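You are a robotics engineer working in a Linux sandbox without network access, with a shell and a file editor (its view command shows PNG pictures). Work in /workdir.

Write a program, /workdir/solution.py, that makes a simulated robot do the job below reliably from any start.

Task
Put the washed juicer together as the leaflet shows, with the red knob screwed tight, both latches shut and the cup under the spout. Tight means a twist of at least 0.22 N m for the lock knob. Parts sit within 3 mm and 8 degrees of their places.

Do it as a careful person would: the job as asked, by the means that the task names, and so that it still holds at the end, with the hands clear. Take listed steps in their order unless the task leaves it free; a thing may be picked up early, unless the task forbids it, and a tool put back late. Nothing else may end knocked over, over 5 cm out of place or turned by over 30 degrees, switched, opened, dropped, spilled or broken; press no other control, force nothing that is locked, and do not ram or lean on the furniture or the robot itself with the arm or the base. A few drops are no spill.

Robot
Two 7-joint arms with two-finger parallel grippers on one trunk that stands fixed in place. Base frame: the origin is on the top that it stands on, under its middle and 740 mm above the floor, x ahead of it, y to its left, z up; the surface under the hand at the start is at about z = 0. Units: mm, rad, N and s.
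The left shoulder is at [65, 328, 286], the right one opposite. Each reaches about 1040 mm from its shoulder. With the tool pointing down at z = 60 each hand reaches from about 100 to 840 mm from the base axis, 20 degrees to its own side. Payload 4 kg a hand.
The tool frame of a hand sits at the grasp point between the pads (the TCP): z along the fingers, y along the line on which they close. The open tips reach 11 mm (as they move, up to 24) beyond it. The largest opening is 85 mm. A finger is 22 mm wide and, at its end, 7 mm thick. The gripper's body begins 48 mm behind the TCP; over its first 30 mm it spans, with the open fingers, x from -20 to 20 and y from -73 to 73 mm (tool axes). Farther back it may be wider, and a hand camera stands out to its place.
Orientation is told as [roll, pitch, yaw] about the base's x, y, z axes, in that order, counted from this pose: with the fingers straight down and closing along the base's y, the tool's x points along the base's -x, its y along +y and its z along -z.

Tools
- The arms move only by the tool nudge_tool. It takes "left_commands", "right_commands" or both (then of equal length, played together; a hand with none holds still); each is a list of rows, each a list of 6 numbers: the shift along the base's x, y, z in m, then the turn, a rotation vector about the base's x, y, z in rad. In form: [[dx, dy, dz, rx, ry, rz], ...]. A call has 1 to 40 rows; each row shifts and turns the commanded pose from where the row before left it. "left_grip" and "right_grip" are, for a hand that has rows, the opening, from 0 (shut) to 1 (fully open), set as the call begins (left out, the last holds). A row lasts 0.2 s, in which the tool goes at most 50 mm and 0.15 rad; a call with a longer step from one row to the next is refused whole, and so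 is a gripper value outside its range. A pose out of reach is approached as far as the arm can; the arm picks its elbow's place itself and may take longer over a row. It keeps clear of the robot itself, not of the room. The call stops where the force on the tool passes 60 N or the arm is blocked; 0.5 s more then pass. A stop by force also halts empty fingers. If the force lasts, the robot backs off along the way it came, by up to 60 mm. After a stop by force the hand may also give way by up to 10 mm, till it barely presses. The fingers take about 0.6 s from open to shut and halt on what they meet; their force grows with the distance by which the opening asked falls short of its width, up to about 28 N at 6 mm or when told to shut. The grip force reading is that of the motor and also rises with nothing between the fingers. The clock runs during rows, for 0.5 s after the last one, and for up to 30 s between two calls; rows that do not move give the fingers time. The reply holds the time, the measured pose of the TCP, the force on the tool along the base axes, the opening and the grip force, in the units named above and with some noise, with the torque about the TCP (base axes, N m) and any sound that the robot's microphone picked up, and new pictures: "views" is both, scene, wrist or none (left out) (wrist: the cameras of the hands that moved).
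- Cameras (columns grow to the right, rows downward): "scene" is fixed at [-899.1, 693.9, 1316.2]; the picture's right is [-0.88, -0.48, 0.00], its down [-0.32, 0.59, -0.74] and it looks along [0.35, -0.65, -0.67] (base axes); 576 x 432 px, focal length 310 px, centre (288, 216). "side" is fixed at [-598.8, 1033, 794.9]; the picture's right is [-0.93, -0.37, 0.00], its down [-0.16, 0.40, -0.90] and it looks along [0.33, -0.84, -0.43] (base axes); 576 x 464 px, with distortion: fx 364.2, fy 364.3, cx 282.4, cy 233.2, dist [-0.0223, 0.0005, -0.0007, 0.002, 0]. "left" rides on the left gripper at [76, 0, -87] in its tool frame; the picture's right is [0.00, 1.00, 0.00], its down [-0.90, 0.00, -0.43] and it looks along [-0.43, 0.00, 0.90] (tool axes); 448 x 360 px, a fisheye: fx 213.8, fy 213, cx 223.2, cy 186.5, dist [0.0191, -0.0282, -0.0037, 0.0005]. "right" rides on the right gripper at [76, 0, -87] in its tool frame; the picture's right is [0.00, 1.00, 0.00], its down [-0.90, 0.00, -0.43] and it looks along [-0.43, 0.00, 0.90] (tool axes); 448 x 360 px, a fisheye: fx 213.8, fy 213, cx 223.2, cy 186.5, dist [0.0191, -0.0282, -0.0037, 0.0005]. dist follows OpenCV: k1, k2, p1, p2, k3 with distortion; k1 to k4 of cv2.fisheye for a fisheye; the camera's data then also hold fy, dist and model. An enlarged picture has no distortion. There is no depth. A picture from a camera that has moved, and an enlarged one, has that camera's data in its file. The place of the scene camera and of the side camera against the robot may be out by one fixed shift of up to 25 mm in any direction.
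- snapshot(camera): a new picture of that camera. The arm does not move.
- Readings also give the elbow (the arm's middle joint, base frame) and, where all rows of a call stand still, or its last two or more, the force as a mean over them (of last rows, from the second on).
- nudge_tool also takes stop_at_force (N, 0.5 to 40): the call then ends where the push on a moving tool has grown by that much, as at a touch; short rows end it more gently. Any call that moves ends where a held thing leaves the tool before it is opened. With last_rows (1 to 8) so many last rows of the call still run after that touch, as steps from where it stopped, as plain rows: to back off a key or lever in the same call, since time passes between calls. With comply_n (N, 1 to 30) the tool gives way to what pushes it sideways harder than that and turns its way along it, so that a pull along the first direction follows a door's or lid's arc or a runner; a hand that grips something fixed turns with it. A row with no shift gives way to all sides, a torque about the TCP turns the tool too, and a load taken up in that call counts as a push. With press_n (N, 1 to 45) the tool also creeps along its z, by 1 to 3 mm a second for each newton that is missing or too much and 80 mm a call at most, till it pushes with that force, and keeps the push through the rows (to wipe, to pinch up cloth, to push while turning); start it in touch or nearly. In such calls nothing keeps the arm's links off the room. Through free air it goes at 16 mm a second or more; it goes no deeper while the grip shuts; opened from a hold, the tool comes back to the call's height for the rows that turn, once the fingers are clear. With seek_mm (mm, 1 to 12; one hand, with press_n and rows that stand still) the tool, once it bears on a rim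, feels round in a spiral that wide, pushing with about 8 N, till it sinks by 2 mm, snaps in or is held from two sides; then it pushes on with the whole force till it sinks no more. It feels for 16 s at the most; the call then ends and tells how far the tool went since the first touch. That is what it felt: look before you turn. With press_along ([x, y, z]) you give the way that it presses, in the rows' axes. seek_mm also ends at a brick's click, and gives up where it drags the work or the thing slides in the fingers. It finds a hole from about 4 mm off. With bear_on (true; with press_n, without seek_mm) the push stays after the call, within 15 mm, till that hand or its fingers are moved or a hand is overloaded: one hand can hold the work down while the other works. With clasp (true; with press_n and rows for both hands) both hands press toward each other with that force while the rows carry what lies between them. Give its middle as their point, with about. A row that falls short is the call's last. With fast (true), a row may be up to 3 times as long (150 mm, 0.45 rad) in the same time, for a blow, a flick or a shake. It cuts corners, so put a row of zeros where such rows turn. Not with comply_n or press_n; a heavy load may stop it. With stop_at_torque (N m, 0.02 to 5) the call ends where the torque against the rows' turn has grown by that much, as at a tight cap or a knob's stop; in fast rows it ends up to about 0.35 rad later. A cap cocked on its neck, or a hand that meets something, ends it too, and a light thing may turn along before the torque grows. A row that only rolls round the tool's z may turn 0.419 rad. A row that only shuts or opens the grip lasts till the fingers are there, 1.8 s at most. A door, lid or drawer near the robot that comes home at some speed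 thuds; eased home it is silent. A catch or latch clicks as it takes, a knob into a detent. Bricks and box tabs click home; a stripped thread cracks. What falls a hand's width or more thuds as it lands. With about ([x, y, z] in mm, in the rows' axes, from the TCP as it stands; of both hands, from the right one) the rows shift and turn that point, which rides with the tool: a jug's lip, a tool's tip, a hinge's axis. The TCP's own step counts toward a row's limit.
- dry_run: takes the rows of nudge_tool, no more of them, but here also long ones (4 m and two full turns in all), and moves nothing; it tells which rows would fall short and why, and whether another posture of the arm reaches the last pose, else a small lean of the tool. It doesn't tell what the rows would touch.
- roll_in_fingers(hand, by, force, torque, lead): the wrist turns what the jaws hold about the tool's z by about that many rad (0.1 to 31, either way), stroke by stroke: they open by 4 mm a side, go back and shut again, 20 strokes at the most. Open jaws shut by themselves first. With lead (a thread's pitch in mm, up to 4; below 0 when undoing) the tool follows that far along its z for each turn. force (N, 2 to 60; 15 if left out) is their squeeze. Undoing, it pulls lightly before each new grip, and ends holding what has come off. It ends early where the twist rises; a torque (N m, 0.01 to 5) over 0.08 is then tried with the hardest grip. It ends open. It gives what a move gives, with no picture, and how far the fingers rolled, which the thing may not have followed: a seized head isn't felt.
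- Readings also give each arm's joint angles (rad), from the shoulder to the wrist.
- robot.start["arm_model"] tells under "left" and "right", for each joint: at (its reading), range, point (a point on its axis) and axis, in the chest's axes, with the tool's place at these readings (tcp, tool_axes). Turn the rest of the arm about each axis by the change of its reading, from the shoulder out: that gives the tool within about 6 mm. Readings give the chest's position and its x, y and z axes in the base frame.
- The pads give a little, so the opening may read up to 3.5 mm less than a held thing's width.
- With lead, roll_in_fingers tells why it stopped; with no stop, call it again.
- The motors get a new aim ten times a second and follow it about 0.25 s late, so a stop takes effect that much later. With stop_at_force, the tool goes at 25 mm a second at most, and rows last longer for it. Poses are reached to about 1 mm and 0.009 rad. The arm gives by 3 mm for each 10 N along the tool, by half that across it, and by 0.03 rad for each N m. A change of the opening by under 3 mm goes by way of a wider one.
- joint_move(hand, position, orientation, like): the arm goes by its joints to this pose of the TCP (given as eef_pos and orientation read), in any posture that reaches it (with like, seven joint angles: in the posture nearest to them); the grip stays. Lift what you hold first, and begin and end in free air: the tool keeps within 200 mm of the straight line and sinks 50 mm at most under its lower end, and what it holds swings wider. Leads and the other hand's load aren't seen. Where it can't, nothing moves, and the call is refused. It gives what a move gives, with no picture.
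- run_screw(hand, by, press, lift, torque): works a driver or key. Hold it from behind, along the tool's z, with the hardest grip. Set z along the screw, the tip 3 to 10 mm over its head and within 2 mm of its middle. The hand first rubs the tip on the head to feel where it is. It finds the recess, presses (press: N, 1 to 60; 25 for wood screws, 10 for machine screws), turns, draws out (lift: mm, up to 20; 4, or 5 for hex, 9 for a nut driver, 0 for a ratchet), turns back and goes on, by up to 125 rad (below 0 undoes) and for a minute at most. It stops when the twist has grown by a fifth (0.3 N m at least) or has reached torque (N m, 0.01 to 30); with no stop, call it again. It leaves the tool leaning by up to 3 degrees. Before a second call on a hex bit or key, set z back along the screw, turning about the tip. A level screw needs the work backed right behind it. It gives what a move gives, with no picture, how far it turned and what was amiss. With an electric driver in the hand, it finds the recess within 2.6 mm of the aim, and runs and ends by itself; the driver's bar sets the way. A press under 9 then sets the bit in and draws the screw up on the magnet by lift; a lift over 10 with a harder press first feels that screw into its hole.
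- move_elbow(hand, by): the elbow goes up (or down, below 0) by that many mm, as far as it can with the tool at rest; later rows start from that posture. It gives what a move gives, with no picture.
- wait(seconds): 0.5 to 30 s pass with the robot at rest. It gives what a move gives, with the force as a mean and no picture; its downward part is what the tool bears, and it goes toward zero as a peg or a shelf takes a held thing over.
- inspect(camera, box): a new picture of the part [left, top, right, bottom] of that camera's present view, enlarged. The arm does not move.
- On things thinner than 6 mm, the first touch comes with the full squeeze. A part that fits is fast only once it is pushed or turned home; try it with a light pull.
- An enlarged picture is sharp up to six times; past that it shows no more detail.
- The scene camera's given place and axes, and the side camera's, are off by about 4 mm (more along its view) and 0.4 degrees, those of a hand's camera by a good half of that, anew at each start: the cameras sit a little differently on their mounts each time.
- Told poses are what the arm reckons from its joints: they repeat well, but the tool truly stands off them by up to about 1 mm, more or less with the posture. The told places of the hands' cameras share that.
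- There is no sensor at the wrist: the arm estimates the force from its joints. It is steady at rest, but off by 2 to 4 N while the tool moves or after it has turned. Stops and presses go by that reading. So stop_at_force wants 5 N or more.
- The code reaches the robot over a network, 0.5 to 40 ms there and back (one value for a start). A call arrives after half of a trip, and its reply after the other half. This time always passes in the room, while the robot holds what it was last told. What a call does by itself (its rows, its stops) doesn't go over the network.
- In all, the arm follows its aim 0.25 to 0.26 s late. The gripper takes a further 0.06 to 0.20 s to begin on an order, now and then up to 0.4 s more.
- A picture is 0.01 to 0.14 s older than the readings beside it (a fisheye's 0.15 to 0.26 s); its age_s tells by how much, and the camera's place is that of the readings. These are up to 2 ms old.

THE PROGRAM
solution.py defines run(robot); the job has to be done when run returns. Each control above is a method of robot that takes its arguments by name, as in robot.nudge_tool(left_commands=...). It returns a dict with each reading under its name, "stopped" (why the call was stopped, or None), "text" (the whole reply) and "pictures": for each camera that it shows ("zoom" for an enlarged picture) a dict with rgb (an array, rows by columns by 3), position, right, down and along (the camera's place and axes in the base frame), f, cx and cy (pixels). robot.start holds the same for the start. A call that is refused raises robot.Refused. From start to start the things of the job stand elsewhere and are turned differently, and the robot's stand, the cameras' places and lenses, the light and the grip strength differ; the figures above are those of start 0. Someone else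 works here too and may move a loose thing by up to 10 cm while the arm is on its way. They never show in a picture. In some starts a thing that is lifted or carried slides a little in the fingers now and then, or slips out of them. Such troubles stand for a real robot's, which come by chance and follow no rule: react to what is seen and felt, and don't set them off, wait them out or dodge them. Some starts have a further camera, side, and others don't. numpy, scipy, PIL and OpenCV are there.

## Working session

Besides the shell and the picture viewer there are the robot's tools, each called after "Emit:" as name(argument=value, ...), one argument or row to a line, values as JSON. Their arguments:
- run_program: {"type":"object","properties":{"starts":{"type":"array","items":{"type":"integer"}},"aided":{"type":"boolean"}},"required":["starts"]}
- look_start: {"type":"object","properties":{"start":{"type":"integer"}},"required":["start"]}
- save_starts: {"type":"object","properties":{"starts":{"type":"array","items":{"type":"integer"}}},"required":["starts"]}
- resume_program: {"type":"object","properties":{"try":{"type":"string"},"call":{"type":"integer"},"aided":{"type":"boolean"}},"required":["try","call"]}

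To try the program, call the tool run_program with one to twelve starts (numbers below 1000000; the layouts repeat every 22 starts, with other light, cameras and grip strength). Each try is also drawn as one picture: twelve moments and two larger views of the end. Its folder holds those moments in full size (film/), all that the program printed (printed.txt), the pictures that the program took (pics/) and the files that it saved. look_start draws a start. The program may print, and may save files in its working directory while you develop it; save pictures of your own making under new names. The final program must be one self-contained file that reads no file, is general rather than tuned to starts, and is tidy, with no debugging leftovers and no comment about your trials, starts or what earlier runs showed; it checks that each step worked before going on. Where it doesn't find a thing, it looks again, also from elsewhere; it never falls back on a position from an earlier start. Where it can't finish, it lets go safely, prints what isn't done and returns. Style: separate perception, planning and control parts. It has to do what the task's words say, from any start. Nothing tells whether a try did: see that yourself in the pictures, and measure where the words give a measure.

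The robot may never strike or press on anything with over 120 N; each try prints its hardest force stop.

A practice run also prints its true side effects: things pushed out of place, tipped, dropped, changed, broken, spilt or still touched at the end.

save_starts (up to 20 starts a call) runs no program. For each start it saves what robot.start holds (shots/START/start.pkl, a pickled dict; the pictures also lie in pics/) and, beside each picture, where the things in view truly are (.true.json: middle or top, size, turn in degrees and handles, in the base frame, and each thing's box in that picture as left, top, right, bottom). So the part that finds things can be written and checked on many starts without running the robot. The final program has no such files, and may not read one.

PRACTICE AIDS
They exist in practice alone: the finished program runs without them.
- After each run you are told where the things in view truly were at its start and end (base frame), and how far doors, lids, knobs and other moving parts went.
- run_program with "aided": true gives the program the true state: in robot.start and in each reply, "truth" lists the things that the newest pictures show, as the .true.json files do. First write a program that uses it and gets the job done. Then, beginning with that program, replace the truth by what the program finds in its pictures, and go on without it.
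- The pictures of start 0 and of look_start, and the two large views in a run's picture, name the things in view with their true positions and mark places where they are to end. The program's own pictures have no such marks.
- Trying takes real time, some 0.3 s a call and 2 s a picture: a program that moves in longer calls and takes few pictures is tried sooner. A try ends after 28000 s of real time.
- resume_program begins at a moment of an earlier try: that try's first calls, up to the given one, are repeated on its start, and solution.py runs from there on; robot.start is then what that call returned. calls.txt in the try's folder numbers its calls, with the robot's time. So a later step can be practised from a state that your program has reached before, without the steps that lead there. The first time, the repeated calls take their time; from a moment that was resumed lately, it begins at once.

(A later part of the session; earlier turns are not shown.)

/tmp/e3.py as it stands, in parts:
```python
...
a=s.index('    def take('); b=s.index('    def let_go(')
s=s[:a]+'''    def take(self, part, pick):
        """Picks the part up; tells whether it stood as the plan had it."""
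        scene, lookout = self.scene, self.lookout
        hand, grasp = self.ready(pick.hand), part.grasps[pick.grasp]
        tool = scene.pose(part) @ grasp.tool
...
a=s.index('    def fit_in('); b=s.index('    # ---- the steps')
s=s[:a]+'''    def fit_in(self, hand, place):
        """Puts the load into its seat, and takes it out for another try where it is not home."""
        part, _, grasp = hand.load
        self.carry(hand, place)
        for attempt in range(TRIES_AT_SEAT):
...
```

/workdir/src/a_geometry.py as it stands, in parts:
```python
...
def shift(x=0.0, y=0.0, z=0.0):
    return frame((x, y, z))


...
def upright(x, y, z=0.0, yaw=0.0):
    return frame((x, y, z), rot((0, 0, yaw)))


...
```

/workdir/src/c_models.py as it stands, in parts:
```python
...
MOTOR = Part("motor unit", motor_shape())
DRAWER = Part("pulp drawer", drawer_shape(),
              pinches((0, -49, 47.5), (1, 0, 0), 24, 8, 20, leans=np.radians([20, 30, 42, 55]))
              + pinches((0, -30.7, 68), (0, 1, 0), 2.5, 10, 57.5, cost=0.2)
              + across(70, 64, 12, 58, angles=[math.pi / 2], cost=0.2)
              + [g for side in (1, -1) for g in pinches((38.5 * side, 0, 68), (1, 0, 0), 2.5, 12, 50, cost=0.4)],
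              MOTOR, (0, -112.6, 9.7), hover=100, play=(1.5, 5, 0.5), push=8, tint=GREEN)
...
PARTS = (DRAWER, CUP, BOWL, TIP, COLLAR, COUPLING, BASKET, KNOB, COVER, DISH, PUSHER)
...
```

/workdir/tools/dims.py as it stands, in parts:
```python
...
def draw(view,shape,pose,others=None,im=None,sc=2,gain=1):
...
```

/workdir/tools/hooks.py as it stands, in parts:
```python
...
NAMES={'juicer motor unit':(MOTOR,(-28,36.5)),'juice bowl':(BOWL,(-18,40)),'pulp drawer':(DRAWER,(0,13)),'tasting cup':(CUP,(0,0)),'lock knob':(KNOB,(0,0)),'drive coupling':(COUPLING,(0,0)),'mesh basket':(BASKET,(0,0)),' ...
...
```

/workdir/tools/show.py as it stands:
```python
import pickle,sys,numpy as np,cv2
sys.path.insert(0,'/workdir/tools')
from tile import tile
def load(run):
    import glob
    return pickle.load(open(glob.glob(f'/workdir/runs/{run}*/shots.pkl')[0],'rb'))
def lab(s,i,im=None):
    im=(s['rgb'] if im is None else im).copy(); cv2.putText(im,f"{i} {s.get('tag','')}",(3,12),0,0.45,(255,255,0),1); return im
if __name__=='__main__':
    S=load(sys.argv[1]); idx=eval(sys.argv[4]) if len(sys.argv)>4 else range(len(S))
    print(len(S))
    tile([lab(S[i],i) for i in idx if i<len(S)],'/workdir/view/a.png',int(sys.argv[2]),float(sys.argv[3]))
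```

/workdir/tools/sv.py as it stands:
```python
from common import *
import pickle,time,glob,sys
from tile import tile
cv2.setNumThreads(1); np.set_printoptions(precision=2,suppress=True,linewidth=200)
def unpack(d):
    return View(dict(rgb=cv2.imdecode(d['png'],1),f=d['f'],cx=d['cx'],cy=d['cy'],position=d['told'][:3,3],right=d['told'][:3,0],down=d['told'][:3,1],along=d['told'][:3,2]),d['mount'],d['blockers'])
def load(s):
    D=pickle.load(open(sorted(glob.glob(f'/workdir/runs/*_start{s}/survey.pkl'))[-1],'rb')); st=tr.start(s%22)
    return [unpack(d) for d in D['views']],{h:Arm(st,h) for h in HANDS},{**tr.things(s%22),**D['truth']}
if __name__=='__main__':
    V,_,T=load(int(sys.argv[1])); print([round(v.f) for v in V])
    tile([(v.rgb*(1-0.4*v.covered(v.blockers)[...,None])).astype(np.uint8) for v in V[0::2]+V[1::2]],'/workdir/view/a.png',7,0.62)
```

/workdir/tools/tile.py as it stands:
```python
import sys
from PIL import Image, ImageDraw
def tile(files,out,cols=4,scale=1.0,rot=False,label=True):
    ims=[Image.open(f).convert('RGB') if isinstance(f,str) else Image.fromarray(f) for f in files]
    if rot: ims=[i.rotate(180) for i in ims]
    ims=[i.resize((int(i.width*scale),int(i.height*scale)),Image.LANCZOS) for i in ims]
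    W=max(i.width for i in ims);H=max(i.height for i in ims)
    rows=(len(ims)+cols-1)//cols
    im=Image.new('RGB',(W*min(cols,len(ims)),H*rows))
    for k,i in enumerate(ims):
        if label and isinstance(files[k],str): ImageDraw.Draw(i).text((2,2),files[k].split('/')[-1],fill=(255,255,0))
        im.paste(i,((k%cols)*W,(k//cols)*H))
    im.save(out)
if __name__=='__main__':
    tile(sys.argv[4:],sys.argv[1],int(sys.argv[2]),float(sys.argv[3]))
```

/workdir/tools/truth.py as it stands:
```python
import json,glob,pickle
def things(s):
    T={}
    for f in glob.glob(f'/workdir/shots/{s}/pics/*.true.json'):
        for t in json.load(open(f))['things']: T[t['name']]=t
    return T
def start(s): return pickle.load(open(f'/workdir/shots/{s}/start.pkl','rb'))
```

```bash
cd /workdir; for d in runs/014_start* runs/015_start*; do echo $d $(grep -v "^      \." $d/log.txt | grep -A12 "plan cup" | grep -E "shut|load cup|MISH" | head -2 | cut -c1-200); done; head -c 1500 runs/015_start43/calls.txt; ls runs/015_start43
```

```text
runs/014_start0 [116 t174 c48] shut 56.400 58 [118 t176 c49] load cup #18 at[ 189.72 -296.56 92.05] s0.68 n519 err[ 0.09 -0.79 -0.95] yaw0.0 tilt0.6/0 age0 slid [-0.99 0.47 1.99] [ 0.64 -0.09 -0.16] 56.400
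runs/014_start14
runs/014_start19 [102 t138 c43] shut 55.900 58 [104 t140 c43] load cup #13 at[ 161.16 -505.2 71.55] s0.86 n506 err[-0.07 1.66 0.54] yaw0.0 tilt0.4/0 age0 slid [-0.77 -0.69 0.81] [-0.1 -0. -0.24] 55.900
runs/014_start21
runs/015_start22 [100 t204 c71] shut 55.900 58 [102 t206 c73] load cup #12 at[ 188.97 -297.66 92.54] s0.68 n531 err[-1.31 -1.27 -0.47] yaw0.0 tilt0.7/1 age0 slid [-1.32 0.25 -0.29] [-0.42 -0.18 0.28] 55.900
runs/015_start23 [94 t184 c75] shut 56.400 58 [96 t186 c76] load cup #13 at[ 199.61 -478.92 71.18] s0.78 n517 err[-1.22 0.92 0.18] yaw0.0 tilt0.3/0 age0 slid [ 0.32 -0.27 -1.52] [ 0.1 -0.34 -0.01] 56.400
runs/015_start25 [105 t202 c71] shut 55.500 58 [107 t204 c72] load cup #16 at[ 185.1 -514.08 95.42] s0.79 n532 err[ 0.06 0.06 -0.58] yaw0.0 tilt0.2/0 age0 slid [-0.12 0.21 -0.09] [-0.03 -0.11 0.09] 55.500
runs/015_start30 [125 t237 c83] shut 56.200 58 [127 t239 c85] load cup #17 at[ 229.22 -398.96 88.64] s0.76 n501 err[-0.06 0.52 -0.37] yaw0.0 tilt0.8/0 age0 slid [ 0.06 -0.15 0.23] [-2.12 -0.38 7.54] 56.200
runs/015_start32 [123 t231 c74] shut 56.100 58 [125 t233 c75] load cup #17 at[128.93 -92.71 116.33] s0.26 n709 err[ -7.09 -2.83 115.84] yaw0.0 tilt9.0/0 age0 slid [ 3.89 0. -19.85] [0.24 8.93 0.06] 56.100
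runs/015_start33 [99 t202 c66] shut 55.600 58 [101 t204 c68] load cup #12 at[ 135.33 -184.07 96.69] s0.67 n514 err[ 0.58 -0.67 0.68] yaw0.0 tilt0.7/1 age0 slid [-0.36 -0.65 -0.72] [ 0.21 0.28 -0.41] 55.600
runs/015_start35
runs/015_start36 [85 t169 c62] shut 56.100 58 [87 t171 c63] load cup #11 at[ 195.82 -141.01 94.69] s0.77 n523 err[-0.25 -0.12 -0.31] yaw0.0 tilt0.2/0 age0 slid [-0.9 0.5 0.68] [-0.01 -0.01 0.58] 56.100
runs/015_start40
runs/015_start43 [103 t182 c69] shut 55.900 58 [105 t184 c70] load cup #13 at[ 226.62 -894.37 102.6 ] s0.28 n587 err[ -7.98 -7.79 102.55] yaw0.0 tilt3.1/0 age0 slid [15.02 0.18 -6.13] [ 0.34 -2.9 0.06] 55.900
1 4.3 s joint_move
2 6.9 s joint_move
3 10.1 s joint_move
4 13.6 s joint_move
5 14.3 s nudge_tool
6 14.3 s inspect
7 14.3 s inspect
8 16.6 s joint_move
9 17.3 s nudge_tool
10 17.3 s inspect
11 17.3 s inspect
12 20.7 s joint_move
13 21.4 s nudge_tool
14 21.4 s inspect
15 21.4 s inspect
16 23.8 s joint_move
17 24.5 s nudge_tool
18 24.5 s inspect
19 24.5 s inspect
20 29.5 s joint_move
21 31.5 s joint_move
22 36.0 s joint_move
23 36.7 s nudge_tool
24 36.7 s inspect
25 36.8 s inspect
26 40.0 s joint_move
27 40.8 s nudge_tool
28 40.8 s inspect
29 40.8 s inspect
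30 43.2 s joint_move
31 43.9 s nudge_tool
32 43.9 s inspect
33 43.9 s inspect
34 45.6 s joint_move
35 46.4 s nudge_tool
36 46.4 s inspect
37 46.4 s inspect
38 81.9 s joint_move
39 82.7 s nudge_tool
40 82.7 s inspect
41 82.7 s inspect
42 89.5 s joint_move
43 90.2 s nudge_tool
44 90.2 s inspect
45 90.2 s inspect
46 97.0 s joint_move
47 97.7 s nudge_tool
48 97.7 s inspect
49 97.8 s inspect
50 111.8 s joint_move
51 113.1 s nudge_tool
52 113.1 s inspect
53 113.3 s inspect
54 115.0 s nudge_tool
55 115.0 s inspect
56 116.4 s nudge_tool
57 117.7 s nudge_tool
58 118.8 s nudge_tool
59 121.9 s joint_move
60 123.0 s nudge_tool
61 123.7 s nudge_tool
62 123.7 s inspect
63 123.7 s inspect
64 126.1 s joint_move
65 126.8 s nudge_tool
66 126.8 s inspect
67 126.8 s inspect
68 133.4 s joint_move
69 134.5 s nudge_tool
70 134.5 s inspect
71 136.2 s nudge_tool
72 136.2 s inspect
73 138.9 s nudge_tool
74 139.6 s nudge_tool
75 140.7 s nudge_tool
76 calls.txt
film
film.png
fits
log.txt
pics
printed.txt
scan0037.pkl
scan0067.pkl
solution.py
```

```bash
cd /workdir; cat tools/fits.py; python3 tools/fits.py 3 1 015_start43:12,13 011_start19:12 015_start22:48,49,12; grep -E "right_grip'|left_grip'" runs/015_start43/log.txt | sed -n 1,40p | grep "t182.5" | cut -c230-900
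```

```text
import sys,glob; sys.path.insert(0,'/workdir/tools')
from tile import tile
# fits.py cols scale RUN:n,n RUN:n ...
F=[]
for a in sys.argv[3:]:
    r,ns=a.split(':'); d=glob.glob(f'/workdir/runs/{r}')[0]
    for n in ns.split(','):
        k=''.join(c for c in n if c.isdigit()); F+=sorted(glob.glob(f'{d}/fits/{int(k):03d}{n[len(k):] or "?"}.png'))
tile(F,'/workdir/view/a.png',int(sys.argv[1]),float(sys.argv[2]))
ight joints allow a turn about the tool's z of": [2.618, -4.712]}
```

View /workdir/view/a.png

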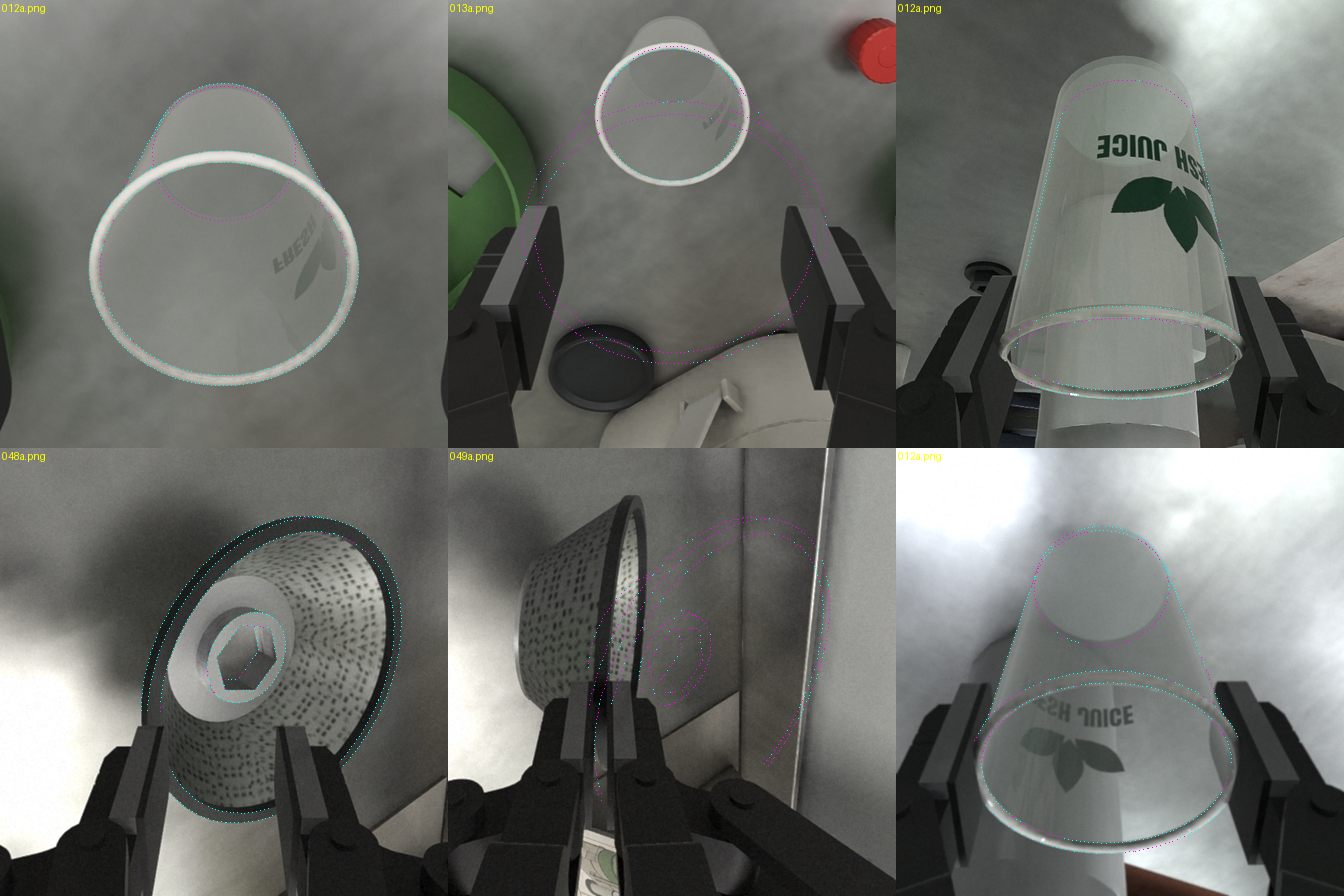

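```bash
cd /workdir; for s in 35 40; do echo == $s; grep -v TRUTH runs/015_start$s/log.txt | awk '/plan pulp/{f=1} f{print; n++} /MISHAP/{exit}' | grep -v inspect | cut -c1-250 | tail -32; done
```

```text
== 35
      . 88 t238.3 nudge_tool {'right_commands': '1rows sum[0.0, 0.0, 0.0, 0.0, 0.0, 0.0]', 'right_grip': 0.56} p[ 228.7 -415.   130.1] F[-0.8  2.1 -1.6] T[-0.01  0.08  0.09] w48.5 q[-0.1   0.57  0.01  2.09  0.24  1.19  0.17] {"right joints allow a tu
[89 t238 c81] sight pulp drawer #2 at[ 102.17 -444.75    0.61] s0.59 n633 err[-1.27  0.19  0.64] yaw-0.0 tilt0.2/0 age0
      . 90 t240.2 nudge_tool {'right_commands': '4rows sum[-43.5, -10.39, -41.73, -0.0, 0.0, -0.01]'} p[ 184.5 -424.7   88.7] F[-1.2  3.1 -1.8] T[ 0.01 -0.02  0.19] w48.5 q[-0.13  0.64  0.03  2.25  0.29  0.96  0.14] {"right joints allow a turn about 
[91 t240 c81] sight pulp drawer #3 at[  98.01 -446.7     0.51] s0.68 n590 err[-5.12 -1.14  0.39] yaw1.8 tilt0.6/0 age0
      . 92 t241.4 nudge_tool {'right_commands': '1rows sum[-3.92, -0.81, -0.43, -0.0, -0.0, 0.03]'} p[ 181.3 -426.3   88.4] F[ 0.7  3.5 -1.3] T[-0.09  0.15  0.24] w48.5 q[-0.12  0.64  0.03  2.27  0.31  0.95  0.13] {"right joints allow a turn about th
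      . 93 t242.2 nudge_tool {'right_commands': '1rows sum[-0.72, 0.79, -0.13, -0.0, -0.0, -0.0]'} p[ 180.9 -425.5   88.2] F[ 0.8  3.  -0.7] T[-0.02  0.11  0.21] w48.1 q[-0.11  0.64  0.03  2.27  0.3   0.95  0.13] {"right joints allow a turn about the
      . 94 t244.5 nudge_tool {'right_commands': '9rows sum[-25.04, -5.96, -28.17, -0.0, 0.0, -0.0]', 'stop_at_force': 10} p[ 155.6 -431.3   60. ] F[-1.7 -1.  -0.3] T[ 0.08 -0.16 -0.11] w48.1 q[-0.12  0.72  0.06  2.35  0.36  0.79  0.09] {"right joints
      . 95 t246.1 nudge_tool {'right_commands': '1rows sum[0.0, 0.0, 0.0, 0.0, 0.0, 0.0]', 'right_grip': 0.0} p[ 155.6 -431.2   60.1] F[-1.9 -1.1  0.1] T[ 0.07 -0.22 -0.14] w24.1 q[-0.12  0.71  0.06  2.35  0.36  0.79  0.09] {"right joints allow a tur
[95 t246 c81] shut 24.100 24
      . 96 t248.1 nudge_tool {'right_commands': '7rows sum[62.07, 14.61, 70.53, 0.01, 0.0, 0.0]'} p[ 217.1 -416.3  130.7] F[-1.1 -0.8 -1.7] T[ 0.    0.02 -0.18] w24.1 q[-0.09  0.56  0.01  2.13  0.25  1.17  0.17] {"right joints allow a turn about the 
[97 t248 c82] load pulp drawer #4 at[ 160.1  -431.75   72.56] s0.64 n400 err[-1.43 -0.02  1.23] yaw0.1 tilt1.4/0 age0 slid [ 1.74 -0.1  -1.41] [-0.42 -1.09 -0.13] 24.100
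      . 98 t252.6 joint_move {'hand': 'right', 'position': [338.99, -299.15, 206.8], 'orientation': [-0.0, -0.72, 1.77], 'like': [-0.49, 0.37, -0.0, 2.05, -0.56, 1.27, -0.56]} p[ 339.1 -299.2  206.7] F[-1.6 -0.3 -2.3] T[-0.08  0.04 -0.2 ] w24.1 q[-0.
      . 99 t254.1 joint_move {'hand': 'right', 'position': [351.51, -265.35, 169.3], 'orientation': [-0.01, -0.71, 1.48], 'like': [-0.47, 0.37, 0.0, 2.27, -0.82, 0.99, -0.56]} p[ 351.5 -265.   169.1] F[-0.8 -0.7 -2.3] T[0.09 0.07 0.  ] w24.1 q[-0.46 
[100 t254 c83] load pulp drawer #5 at[ 359.11 -206.31  109.55] s0.62 n393 err[1.29 2.86 0.57] yaw-1.3 tilt0.6/1 age0 slid [ 0.42 -0.53 -0.42] [ 0.82 -0.9   0.5 ] 24.100
[102 t254 c86] assembly motor unit #6 at[367.35 -86.01   0.39] s0.64 n1696 err[1.34 0.29 0.36] yaw-0.1 tilt0.3/0 age0
[102 t254 c86] mate motor unit #6 at[367.12 -86.22   0.35] s0.62 n1441 err[1.22 0.19 0.33] yaw0.0 tilt0.3/0 age0
[102 t254 c86] aim 0.938 0.025
      . 103 t258.6 nudge_tool {'right_commands': '1rows sum[-0.4, -0.32, 0.79, 0.0, 0.01, 0.02]'} p[ 350.6 -266.3  170. ] F[-1.7 -2.  -1.5] T[ 0.07  0.03 -0.16] w24.1 q[-0.45  0.38  0.02  2.24 -0.79  1.02 -0.57] {"right joints allow a turn about the 
      . 104 t259.4 nudge_tool {'right_commands': '1rows sum[0.5, 0.98, -0.11, 0.0, -0.0, -0.0]'} p[ 351.5 -265.2  169.7] F[-0.9 -1.2 -1.2] T[-0.03  0.07 -0.04] w24.1 q[-0.45  0.38  0.02  2.25 -0.8   1.02 -0.57] {"right joints allow a turn about the t
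      . 105 t264.1 nudge_tool {'right_commands': '21rows sum[-0.4, -0.12, -97.31, 0.0, -0.0, 0.0]', 'stop_at_force': 12} p[ 351.7 -264.7   71.8] F[-1.3  0.4 -0.6] T[ 0.05 -0.25 -0.15] w24.1 q[-0.49  0.67 -0.04  2.32 -1.02  0.76 -0.22] {"right joints 
      . 106 t264.9 nudge_tool {'right_commands': '1rows sum[-0.6, -0.62, 0.59, 0.0, 0.0, 0.0]', 'stop_at_force': 12} p[ 350.8 -265.    72.5] F[ 0.2 -0.5 -0.4] T[-0.02  0.06 -0.03] w24.1 q[-0.49  0.67 -0.04  2.32 -1.01  0.76 -0.22] {"right joints allo
      . 107 t265.6 nudge_tool {'right_commands': '1rows sum[0.3, -0.32, -0.11, 0.0, 0.0, 0.0]', 'stop_at_force': 12} p[ 351.5 -266.    72.3] F[ 0.7  0.4 -1.1] T[-0.08  0.13  0.06] w24.1 q[-0.49  0.67 -0.04  2.31 -1.    0.78 -0.23] {"right joints allo
      . 108 t267.1 nudge_tool {'right_commands': '5rows sum[0.45, 10.64, 0.09, -0.0, -0.0, -0.01]', 'stop_at_force': 10} p[ 351.4 -255.    72.3] F[ 0.5 -1.5 -1.1] T[ 0.22 -0.01  0.1 ] w24.1 q[-0.48  0.67 -0.05  2.33 -1.04  0.75 -0.22] {"right joints 
[108 t267 c86] in pulp drawer #6 at[ 357.11 -195.82   13.03] s0.00 n0 err[1.01 3.09 0.98] yaw-1.1 tilt0.2/1 age0 [-0.38  2.35  2.41] [ 0.5 -1.5 -1.1]  
      . 109 t268.6 nudge_tool {'right_commands': '5rows sum[0.0, 0.0, 0.0, 0.0, 0.0, 0.0]', 'press_n': 8, 'press_along': [0.08, 1.0, -0.0]} p[ 352.8 -254.4   71.8] F[-3.1 -7.6 -1.2] T[ 0.3  -0.18 -0.09] w24.1 q[-0.48  0.67 -0.06  2.33 -1.05  0.75 -0.
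[109 t269 c86] pressed pulp drawer #6 at[ 359.14 -195.28   12.53] s0.00 n0 err[1.83 3.64 0.48] yaw-0.5 tilt0.2/1 age0 [1.02 2.95 1.91] [-3.1 -7.6 -1.2]  
      . 110 t270.0 nudge_tool {'right_commands': '1rows sum[0.0, 0.0, 0.0, 0.0, 0.0, 0.0]', 'right_grip': 0.47} p[ 352.7 -254.6   71.6] F[-1.1 -0.8  0.1] T[ 0.04 -0.15  0.03] w40.0 q[-0.48  0.67 -0.06  2.33 -1.05  0.75 -0.22] {"right joints allow a t
      . 111 t271.3 nudge_tool {'right_commands': '4rows sum[0.0, 0.0, 25.0, 0.0, 0.0, 0.0]'} p[ 352.4 -253.9   96.7] F[ 0.1 -6.9 -3.5] T[-0.03  0.07 -0.06] w40.0 q[-0.45  0.58 -0.03  2.32 -0.98  0.8  -0.34] {"right joints allow a turn about the tool'
      . 112 t272.5 nudge_tool {'right_commands': '3rows sum[0.0, 0.0, 45.0, 0.0, 0.0, 0.0]'} p[ 351.4 -250.2  142.7] F[ 0.6  0.1 -2. ] T[ 0.15 -0.05  0.05] w40.0 q[-0.42  0.45 -0.    2.29 -0.88  0.92 -0.5 ] {"right joints allow a turn about the tool'
[114 t272 c89] assembly motor unit #7 at[367.01 -85.53   0.25] s0.49 n1832 err[1.09 0.86 0.22] yaw0.1 tilt0.2/0 age0
[114 t272 c90] check pulp drawer #8 at[ 356.44 -198.3    10.8 ] s0.17 n1101 err[ 0.47 40.22  1.62] yaw-3.2 tilt0.8/6 age0 [-1.03 -0.68  0.61] 1.528 0.016
[114 t272 c90] MISHAP the pulp drawer is not at its seat
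== 40
      . 51 t119.3 joint_move {'hand': 'right', 'position': [204.12, -536.98, 157.7], 'orientation': [0.0, -0.35, 1.31], 'like': [-1.21, 0.3, -0.0, 2.13, -0.24, 1.01, -0.47]} p[ 203.6 -536.9  157.3] F[ 0.9 -3.3 -3.6] T[ 0.95  0.14 -0.06] w85.1 q[-1.19
      . 52 t120.5 nudge_tool {'right_commands': '1rows sum[0.0, 0.0, 0.0, 0.0, 0.0, 0.0]', 'right_grip': 0.56} p[ 203.6 -536.8  157.3] F[ 1.4 -3.2 -3.1] T[ 0.85  0.22 -0.06] w48.1 q[-1.19  0.3   0.04  2.13 -0.25  1.01 -0.45] {"right joints allow a tu
[53 t120 c55] revisit bowl #1 at[ 398.84 -589.99    0.  ] s0.84 n406 err[ 1.09  0.66 -0.5 ] yaw0.0 tilt0.0/0 age0
[54 t120 c56] sight pulp drawer #2 at[ 218.61 -485.96   -1.01] s0.72 n686 err[ 0.29  2.42 -1.03] yaw0.2 tilt0.1/0 age0
      . 55 t122.6 nudge_tool {'right_commands': '4rows sum[1.05, -1.87, -57.61, -0.0, 0.0, 0.0]'} p[ 204.8 -538.2   99.4] F[-0.2 -3.5 -2. ] T[ 0.83 -0.02 -0.04] w48.1 q[-1.19  0.44  0.03  2.2  -0.29  0.81 -0.38] {"right joints allow a turn about the 
[56 t123 c56] sight pulp drawer #3 at[ 218.87 -484.34   -0.19] s0.72 n556 err[ 0.36  3.52 -0.39] yaw0.0 tilt0.9/0 age0
      . 57 t123.7 nudge_tool {'right_commands': '1rows sum[-0.01, 1.18, 1.12, 0.0, -0.0, -0.0]'} p[ 204.7 -537.5  100.9] F[-0.4 -3.9 -2.6] T[ 0.82 -0.13 -0.15] w48.1 q[-1.19  0.44  0.03  2.2  -0.29  0.81 -0.37] {"right joints allow a turn about the t
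      . 58 t126.1 nudge_tool {'right_commands': '9rows sum[0.09, 0.48, -38.38, 0.0, 0.0, 0.0]', 'stop_at_force': 10} p[ 204.9 -536.8   62.4] F[1.  0.5 0.5] T[0.02 0.2  0.05] w48.1 q[-1.2   0.55  0.02  2.23 -0.33  0.69 -0.33] {"right joints allow a tu
      . 59 t127.2 nudge_tool {'right_commands': '1rows sum[0.0, 0.0, 0.0, 0.0, 0.0, 0.0]', 'right_grip': 0.0} p[ 204.9 -536.8   62.5] F[0.9 0.8 1. ] T[-0.02  0.21  0.01] w23.9 q[-1.2   0.55  0.02  2.23 -0.33  0.69 -0.33] {"right joints allow a turn a
[59 t127 c56] shut 23.900 24
      . 60 t129.1 nudge_tool {'right_commands': '7rows sum[-0.11, -0.22, 95.02, -0.01, -0.0, 0.0]'} p[ 205.  -537.1  157.8] F[ 0.6 -0.1 -1.9] T[0.11 0.22 0.11] w23.9 q[-1.16  0.3   0.07  2.13 -0.26  1.01 -0.44] {"right joints allow a turn about the t
[61 t129 c57] load pulp drawer #4 at[ 218.62 -485.04   96.18] s0.80 n252 err[0.04 2.35 0.8 ] yaw0.1 tilt1.6/1 age0 slid [ 2.45  0.18 -0.41] [-0.2  -1.71 -0.03] 23.900
      . 62 t136.5 joint_move {'hand': 'right', 'position': [322.08, -184.02, 247.79], 'orientation': [-0.0, -0.32, -1.96], 'like': [0.67, 0.26, -0.0, 1.82, 0.16, 1.36, 0.46]} p[ 322.  -184.   247.3] F[ 1.3  1.  -0.7] T[0.04 0.28 0.14] w23.9 q[ 0.66  
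      . 63 t137.9 joint_move {'hand': 'right', 'position': [325.79, -73.75, 172.79], 'orientation': [-0.0, -0.32, -1.42], 'like': [0.95, 0.46, -0.0, 1.78, 0.24, 1.14, 0.64]} p[325.3 -73.6 173. ] F[0.3 1.5 0.7] T[-0.06  0.09  0.11] w23.9 q[ 0.93  0.46
[64 t138 c59] load pulp drawer #5 at[ 331.89 -123.5   108.5 ] s0.63 n252 err[-0.48 -1.76 -0.12] yaw-0.1 tilt1.8/2 age0 slid [ 2.22  0.11 -0.55] [0.36 0.01 0.28] 23.900
[66 t138 c61] assembly motor unit #6 at[ 359.97 -308.38    0.14] s0.52 n1052 err[-0.99  0.61  0.19] yaw0.2 tilt0.1/0 age0
[66 t138 c62] mate motor unit #6 at[ 360.07 -308.26    0.17] s0.50 n981 err[-0.96  0.56  0.26] yaw0.2 tilt0.3/0 age0
[66 t138 c62] aim 2.461 0.031
      . 67 t142.2 nudge_tool {'right_commands': '1rows sum[0.82, -2.31, 0.27, -0.03, -0.01, 0.01]'} p[326.6 -76.4 173.2] F[-0.2  2.6 -0.1] T[-0.31  0.2   0.14] w23.9 q[ 0.95  0.47 -0.02  1.77  0.27  1.16  0.62] {"right joints allow a turn about the t
      . 68 t146.9 nudge_tool {'right_commands': '21rows sum[-0.48, 0.49, -97.43, -0.0, -0.0, -0.0]', 'stop_at_force': 12} p[326.4 -76.3  74.6] F[ 1.1 -1.2  0.2] T[0.28 0.13 0.1 ] w23.9 q[ 0.96  0.65 -0.01  1.87  0.32  0.9   0.52] {"right joints allow
      . 69 t147.7 nudge_tool {'right_commands': '1rows sum[-0.28, 0.39, 1.17, 0.0, 0.0, -0.0]', 'stop_at_force': 12} p[325.8 -75.8  76.3] F[-0.9  1.2 -2.6] T[-0.22 -0.16 -0.15] w23.9 q[ 0.95  0.64 -0.01  1.87  0.31  0.9   0.53] {"right joints allow a
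      . 70 t148.4 nudge_tool {'right_commands': '1rows sum[0.32, -0.11, -0.53, -0.0, -0.0, 0.0]', 'stop_at_force': 12} p[326.4 -76.   75.3] F[-0.2  0.   0.6] T[ 0.19 -0.04  0.18] w23.9 q[ 0.96  0.65 -0.01  1.87  0.32  0.9   0.52] {"right joints allow
      . 71 t153.9 nudge_tool {'right_commands': '25rows sum[10.32, -71.12, 0.47, 0.0, 0.0, 0.0]', 'stop_at_force': 10} p[ 335.6 -147.2   75.9] F[ 0.7  0.3 -0.3] T[ 0.12  0.05 -0.21] w23.9 q[0.85 0.57 0.02 2.04 0.38 0.78 0.59] {"right joints allow a t
[71 t154 c62] in pulp drawer #6 at[ 343.52 -198.84   12.94] s0.00 n0 err[-0.48 -1.01 -0.06] yaw-0.5 tilt0.1/0 age0 [-0.82 -2.06  2.63] [ 0.7  0.3 -0.3]  
      . 72 t155.5 nudge_tool {'right_commands': '5rows sum[0.0, 0.0, 0.0, 0.0, 0.0, 0.0]', 'press_n': 8, 'press_along': [0.15, -0.99, -0.0]} p[ 336.3 -147.6   76.4] F[-1.4  8.5 -0.4] T[-0.05  0.07 -0.45] w23.9 q[0.85 0.57 0.02 2.05 0.38 0.78 0.58] {"
[72 t156 c62] pressed pulp drawer #6 at[ 344.3  -199.1    13.34] s0.00 n0 err[ 0.2  -1.36 -0.64] yaw-0.7 tilt0.4/1 age0 [-0.12 -2.46  3.13] [-1.4  8.5 -0.4]  
      . 73 t157.0 nudge_tool {'right_commands': '1rows sum[0.0, 0.0, 0.0, 0.0, 0.0, 0.0]', 'right_grip': 0.47} p[ 336.4 -147.5   76.3] F[ 0.6 -1.1  0.4] T[ 0.11  0.06 -0.12] w40.0 q[0.85 0.57 0.02 2.04 0.38 0.78 0.58] {"right joints allow a turn abou
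      . 74 t158.4 nudge_tool {'right_commands': '4rows sum[0.0, 0.0, 25.0, 0.0, 0.0, 0.0]'} p[ 336.4 -148.   100.7] F[-1.1  6.5 -2.6] T[ 0.16  0.15 -0.39] w40.0 q[0.83 0.52 0.   2.03 0.36 0.85 0.62] {"right joints allow a turn about the tool's z of":
      . 75 t159.5 nudge_tool {'right_commands': '3rows sum[0.0, 0.0, 45.0, 0.0, 0.0, 0.0]'} p[ 336.6 -152.5  145.7] F[ 1.1 -1.1 -0.9] T[-0.04  0.23 -0.19] w40.0 q[ 0.81  0.42 -0.01  1.98  0.34  0.99  0.67] {"right joints allow a turn about the tool's
[77 t160 c64] assembly motor unit #7 at[ 359.97 -308.9    -0.14] s0.58 n1632 err[-0.96  0.26 -0.15] yaw0.2 tilt0.0/0 age0
[77 t160 c65] check pulp drawer #8 at[ 344.61 -194.99   10.11] s0.27 n968 err[ 17.73 -70.4   10.8 ] yaw-2.2 tilt1.4/57 age0 [-1.05 -2.34  0.59] 3.209 0.051
[77 t160 c65] MISHAP the pulp drawer is not at its seat
```

```bash
cd /workdir; python3 tools/fits.py 3 1 015_start35:2,3,5 015_start40:3,4,5
```

```text
(no output)
```

View /workdir/view/a.png

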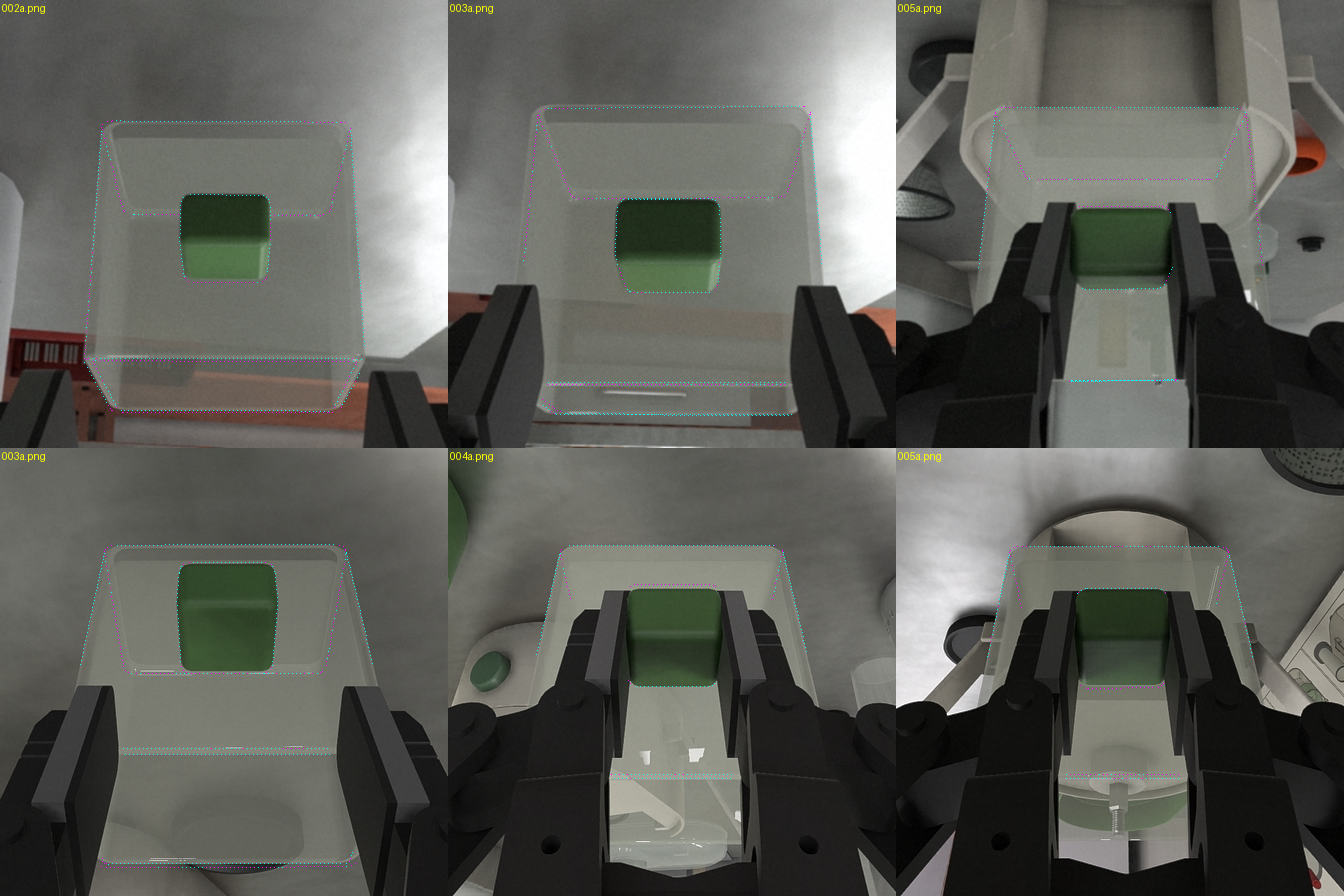

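```bash
cd /workdir; cat tools/common.py tools/sc.py tools/ed.py; cat tools/dims.py | head -60
```

```text
import sys; sys.path[:0]=['/workdir/src','/workdir/tools']
from f_planning import *
import truth as tr
NAMES={'juicer motor unit':(MOTOR,(-28,36.5)),'juice bowl':(BOWL,(-18,40)),'pulp drawer':(DRAWER,(0,13)),'tasting cup':(CUP,(0,0)),'lock knob':(KNOB,(0,0)),'drive coupling':(COUPLING,(0,0)),'mesh basket':(BASKET,(0,0)),'food pusher':(PUSHER,(0,0)),'seal collar':(COLLAR,(0,0)),'feed dish':(DISH,(0,0)),'spout tip':(TIP,(0,0)),'juicer cover':(COVER,(0,40))}
def tpose(t,off=(0,0)): return upright(*t['centre'][:2],t['foot_top_z'][0] if 'foot_top_z' in t else 0,math.radians(t['yaw']))@shift(*off)
def fill(sc,T):
    for n,t in T.items():
        if n in NAMES: sc.put(NAMES[n][0],tpose(t,NAMES[n][1]))
        elif 'leaflet' in n: sc.things[n]=(LEAFLET.shape,tpose(t)); sc.wall=t['centre'][0]+100
    M=sc.pose(MOTOR)
    if 'juicer leaflet' not in sc.things:
        sc.things['juicer leaflet']=(LEAFLET.shape,upright(M[0,3]+270,M[1,3]-210,0,-math.pi/2)); sc.wall=max(M[0,3]+370,700)
    for s in(1,-1): sc.put_latch(s,LATCH_OPEN)
    sc.mark_out_table(); sc.busy='right'
def scene_of(s):
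    st=tr.start(s); sc=Scene({h:Arm(st,h) for h in HANDS}); fill(sc,tr.things(s))
    sc.idle={h:sc.rest_balls(h) for h in HANDS}; return sc
from sv import *
def load_scan(f):
    D=pickle.load(open(f,'rb')); s=int(f.split('start')[-1].split('/')[0].split('_')[0]); st=tr.start(s%22)
    return [unpack(d) for d in D['views']],{h:Arm(st,h) for h in HANDS},{**tr.things(s%22),**D['truth']},D
def overlay(v,shape,pose,others=None,im=None):
    im=v.rgb.copy() if im is None else im; t=Trace(v,shape,pose,others)
    if len(t):
        for p,s in zip(t.drawn(pose)[1],t.support(pose)): cv2.circle(im,(int(round(p[0])),int(round(p[1]))),1 if len(sys.argv)>9 else 0,(0,255,255) if s>.5 else (255,0,255),-1)
    return im
def sub(f,a,b):
    f='/workdir/src/'+[x for x in __import__('os').listdir('/workdir/src') if x.startswith(f+'_')][0] if len(f)==1 else f
    s=open(f).read(); assert s.count(a)==1,(f,s.count(a),a); open(f,'w').write(s.replace(a,b))
"""offline: fit model dimensions + poses + mount to saved close-ups"""
import sys; sys.path.insert(0,'/workdir/tools'); sys.path.insert(0,'/workdir/src')
from d_vision import *
from show import load
from tile import tile
def draw(view,shape,pose,others=None,im=None,sc=2,gain=1):
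    if im is None:
        im=cv2.resize(view.rgb,None,fx=sc,fy=sc,interpolation=cv2.INTER_CUBIC)
        if gain!=1: im=(255*(im/255.)**(1/gain)).astype(np.uint8)
    t=Trace(view,shape,pose,others,step=3.5)
    if len(t):
        _,px,_=t.drawn(pose); ok=t.support(pose)
        for p,o in zip((px+.5)*sc-.5,ok): cv2.circle(im,(int(round(p[0]*16)),int(round(p[1]*16))),13,(0,255,255) if o>.3 else (255,0,255),-1,cv2.LINE_AA,4)
    return im
def solve(groups,builders,params,free,mounts,reaches=(8,5,3,2,2),mount_free=True,verbose=True,sig=1.5):
    """groups: list of dict(name,pose,views,mount(key)); builders[name](params)->Shape"""
    p0=dict(params); keys=list(mounts); nv=sum(len(g['views']) for g in groups)
    nP=len(free); N=nP+6*len(groups)+6*len(keys)+6*nv
    sp=np.r_[[sig]*nP,[3,3,.02,1e-4,1e-4,.2]*len(groups),([2.2,2.2,2.2,.004,.004,.004] if mount_free else [1e-4]*3+[1e-6]*3)*len(keys),[.35,.35,.35,.0008,.0008,.0008]*nv]
    x=np.zeros(N); G0=[g['pose'].copy() for g in groups]; M0={k:mounts[k].copy() for k in keys}
    for reach in reaches:
        names={g['name'] for g in groups}; sh={n:builders[n](params) for n in names}; dsh={}
        for j,k in enumerate(free):
            n=k.split('.')[0]; q=dict(params); q[k]+=0.01; s=builders[n](q)
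            if s.edges.shape==sh[n].edges.shape: dsh[j]=(n,(s.edges-sh[n].edges)/0.01)
        for it in range(2):
            A=[];b=[];w=[]; vi=0
            if it: sh={n:builders[n](params) for n in names}
            for gi,g in enumerate(groups):
                for v in g['views']:
                    o=nP+6*len(groups)+6*len(keys)+6*vi; vi+=1
                    v.mount=mounts[g['mount']]@twist(x[o:o+6])
                    t=Trace(v,sh[g['name']],g['pose'],g.get('others'))
                    if not len(t): continue
                    local,normal,off,plain=t.measure(g['pose'],reach); d=local[:,2:]
                    pull=v.f/d*np.hstack([normal,-(normal*local[:,:2]/d).sum(1,keepdims=True)]); own=pull@(inverse(v.pose)@g['pose'])[:3,:3]
                    R=np.zeros((len(t),N)); R[:,nP+6*gi:nP+6*gi+6]=np.hstack([own,np.cross(t.points,own)])
                    c=np.hstack([-pull,-np.cross(local,pull)]); m=nP+6*len(groups)+6*keys.index(g['mount']); R[:,m:m+6]=c; R[:,o:o+6]=c
                    for j,(n,de) in dsh.items():
                        if n==g['name'] and de.shape==sh[n].edges.shape: R[:,j]=((de[t.edge,0]*(1-t.share[:,None])+de[t.edge,1]*t.share[:,None])*own).sum(1)
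                    A.append(R*sp); b.append(off); w.append(plain)
            A=np.vstack(A);b=np.concatenate(b);w=np.concatenate(w); c=np.zeros(N)
            for width in(reach,reach*.6,reach*.4):
                W=w/(1+((b-A@c)/width)**2)**2*.3; H=(A.T*W)@A+np.eye(N); c=np.linalg.solve(H,(A.T*W)@b-x/sp)
            x+=c*sp
            for j,k in enumerate(free): params[k]=p0[k]+x[j]
            for gi,g in enumerate(groups): g['pose']=G0[gi]@twist(x[nP+6*gi:nP+6*gi+6])
            for i,k in enumerate(keys): m=nP+6*len(groups)+6*i; mounts[k]=M0[k]@twist(x[m:m+6])
    sd=np.sqrt(np.diag(np.linalg.inv(H)))*sp
    if verbose:
        print('; '.join(f'{k} {params[k]:.2f}({sd[j]:.2f})' for j,k in enumerate(free)))
        for k in keys: print(k,np.round(mounts[k][:3,3],2),np.round(np.degrees(rotvec(mounts[k][:3,:3])),2))
    return params
```

```bash
cd /workdir; cat tools/sv.py; cat > tools/fl.py <<'E'
from sv import *
import glob
BY={p.name:p for p in PARTS+(MOTOR,)}
TN={p.name:(n,o) for n,(p,o) in NAMES.items()}
def load_fit(f):
    D=pickle.load(open(f,'rb')); D['views']=[unpack(d) for d in D['views']]; D['file']=f; return D
def all_fits(name,caller,pat='01[4-9]_start*'):
    for f in sorted(glob.glob(f'/workdir/runs/{pat}/fits/*.pkl')):
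        D=pickle.load(open(f,'rb'))
        if (name is None or (isinstance(D['shape'],str) and D['shape']==name)) and D['caller'] in caller:
            D['views']=[unpack(d) for d in D['views']]; D['file']=f; yield D
def true_pose(D,part):
    n,off=TN[part.name]; t=D['truth'][n]
    return upright(*t['centre'][:2],t['centre'][2]-t['size'][2]/2,math.radians(t['yaw']))@shift(*off)
E
cat > /tmp/t.py <<'E'
import sys; sys.path.insert(0,'/workdir/tools')
from fl import *
from dims import draw
ims=[]
for r,n in (('015_start35',3),('015_start40',3),('015_start22',3),('015_start33',3)):
    D=load_fit(f'/workdir/runs/{r}/fits/{n:03d}.pkl'); print(D['shape'],D['caller'],D['truth']['pulp drawer']['size'])
    if D['shape']=='pulp drawer': ims.append(draw(D['views'][0],DRAWER.shape,true_pose(D,DRAWER),sc=1.6))
ims+=[ims[0]*0]*(4-len(ims))
cv2.imwrite('/workdir/view/a.png',np.vstack([np.hstack(ims[:2]),np.hstack(ims[2:])])[...,::-1])
E
python3 /tmp/t.py
```

```text
from common import *
import pickle,time,glob,sys
from tile import tile
cv2.setNumThreads(1); np.set_printoptions(precision=2,suppress=True,linewidth=200)
def unpack(d):
    return View(dict(rgb=cv2.imdecode(d['png'],1),f=d['f'],cx=d['cx'],cy=d['cy'],position=d['told'][:3,3],right=d['told'][:3,0],down=d['told'][:3,1],along=d['told'][:3,2]),d['mount'],d['blockers'])
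def load(s):
    D=pickle.load(open(sorted(glob.glob(f'/workdir/runs/*_start{s}/survey.pkl'))[-1],'rb')); st=tr.start(s%22)
    return [unpack(d) for d in D['views']],{h:Arm(st,h) for h in HANDS},{**tr.things(s%22),**D['truth']}
if __name__=='__main__':
    V,_,T=load(int(sys.argv[1])); print([round(v.f) for v in V])
    tile([(v.rgb*(1-0.4*v.covered(v.blockers)[...,None])).astype(np.uint8) for v in V[0::2]+V[1::2]],'/workdir/view/a.png',7,0.62)
pulp drawer locate [80.0, 90.0, 78.0]
pulp drawer locate [80.0, 90.0, 78.0]
pulp drawer locate [80.0, 90.0, 78.0]
pulp drawer locate [80.0, 90.0, 78.0]
```

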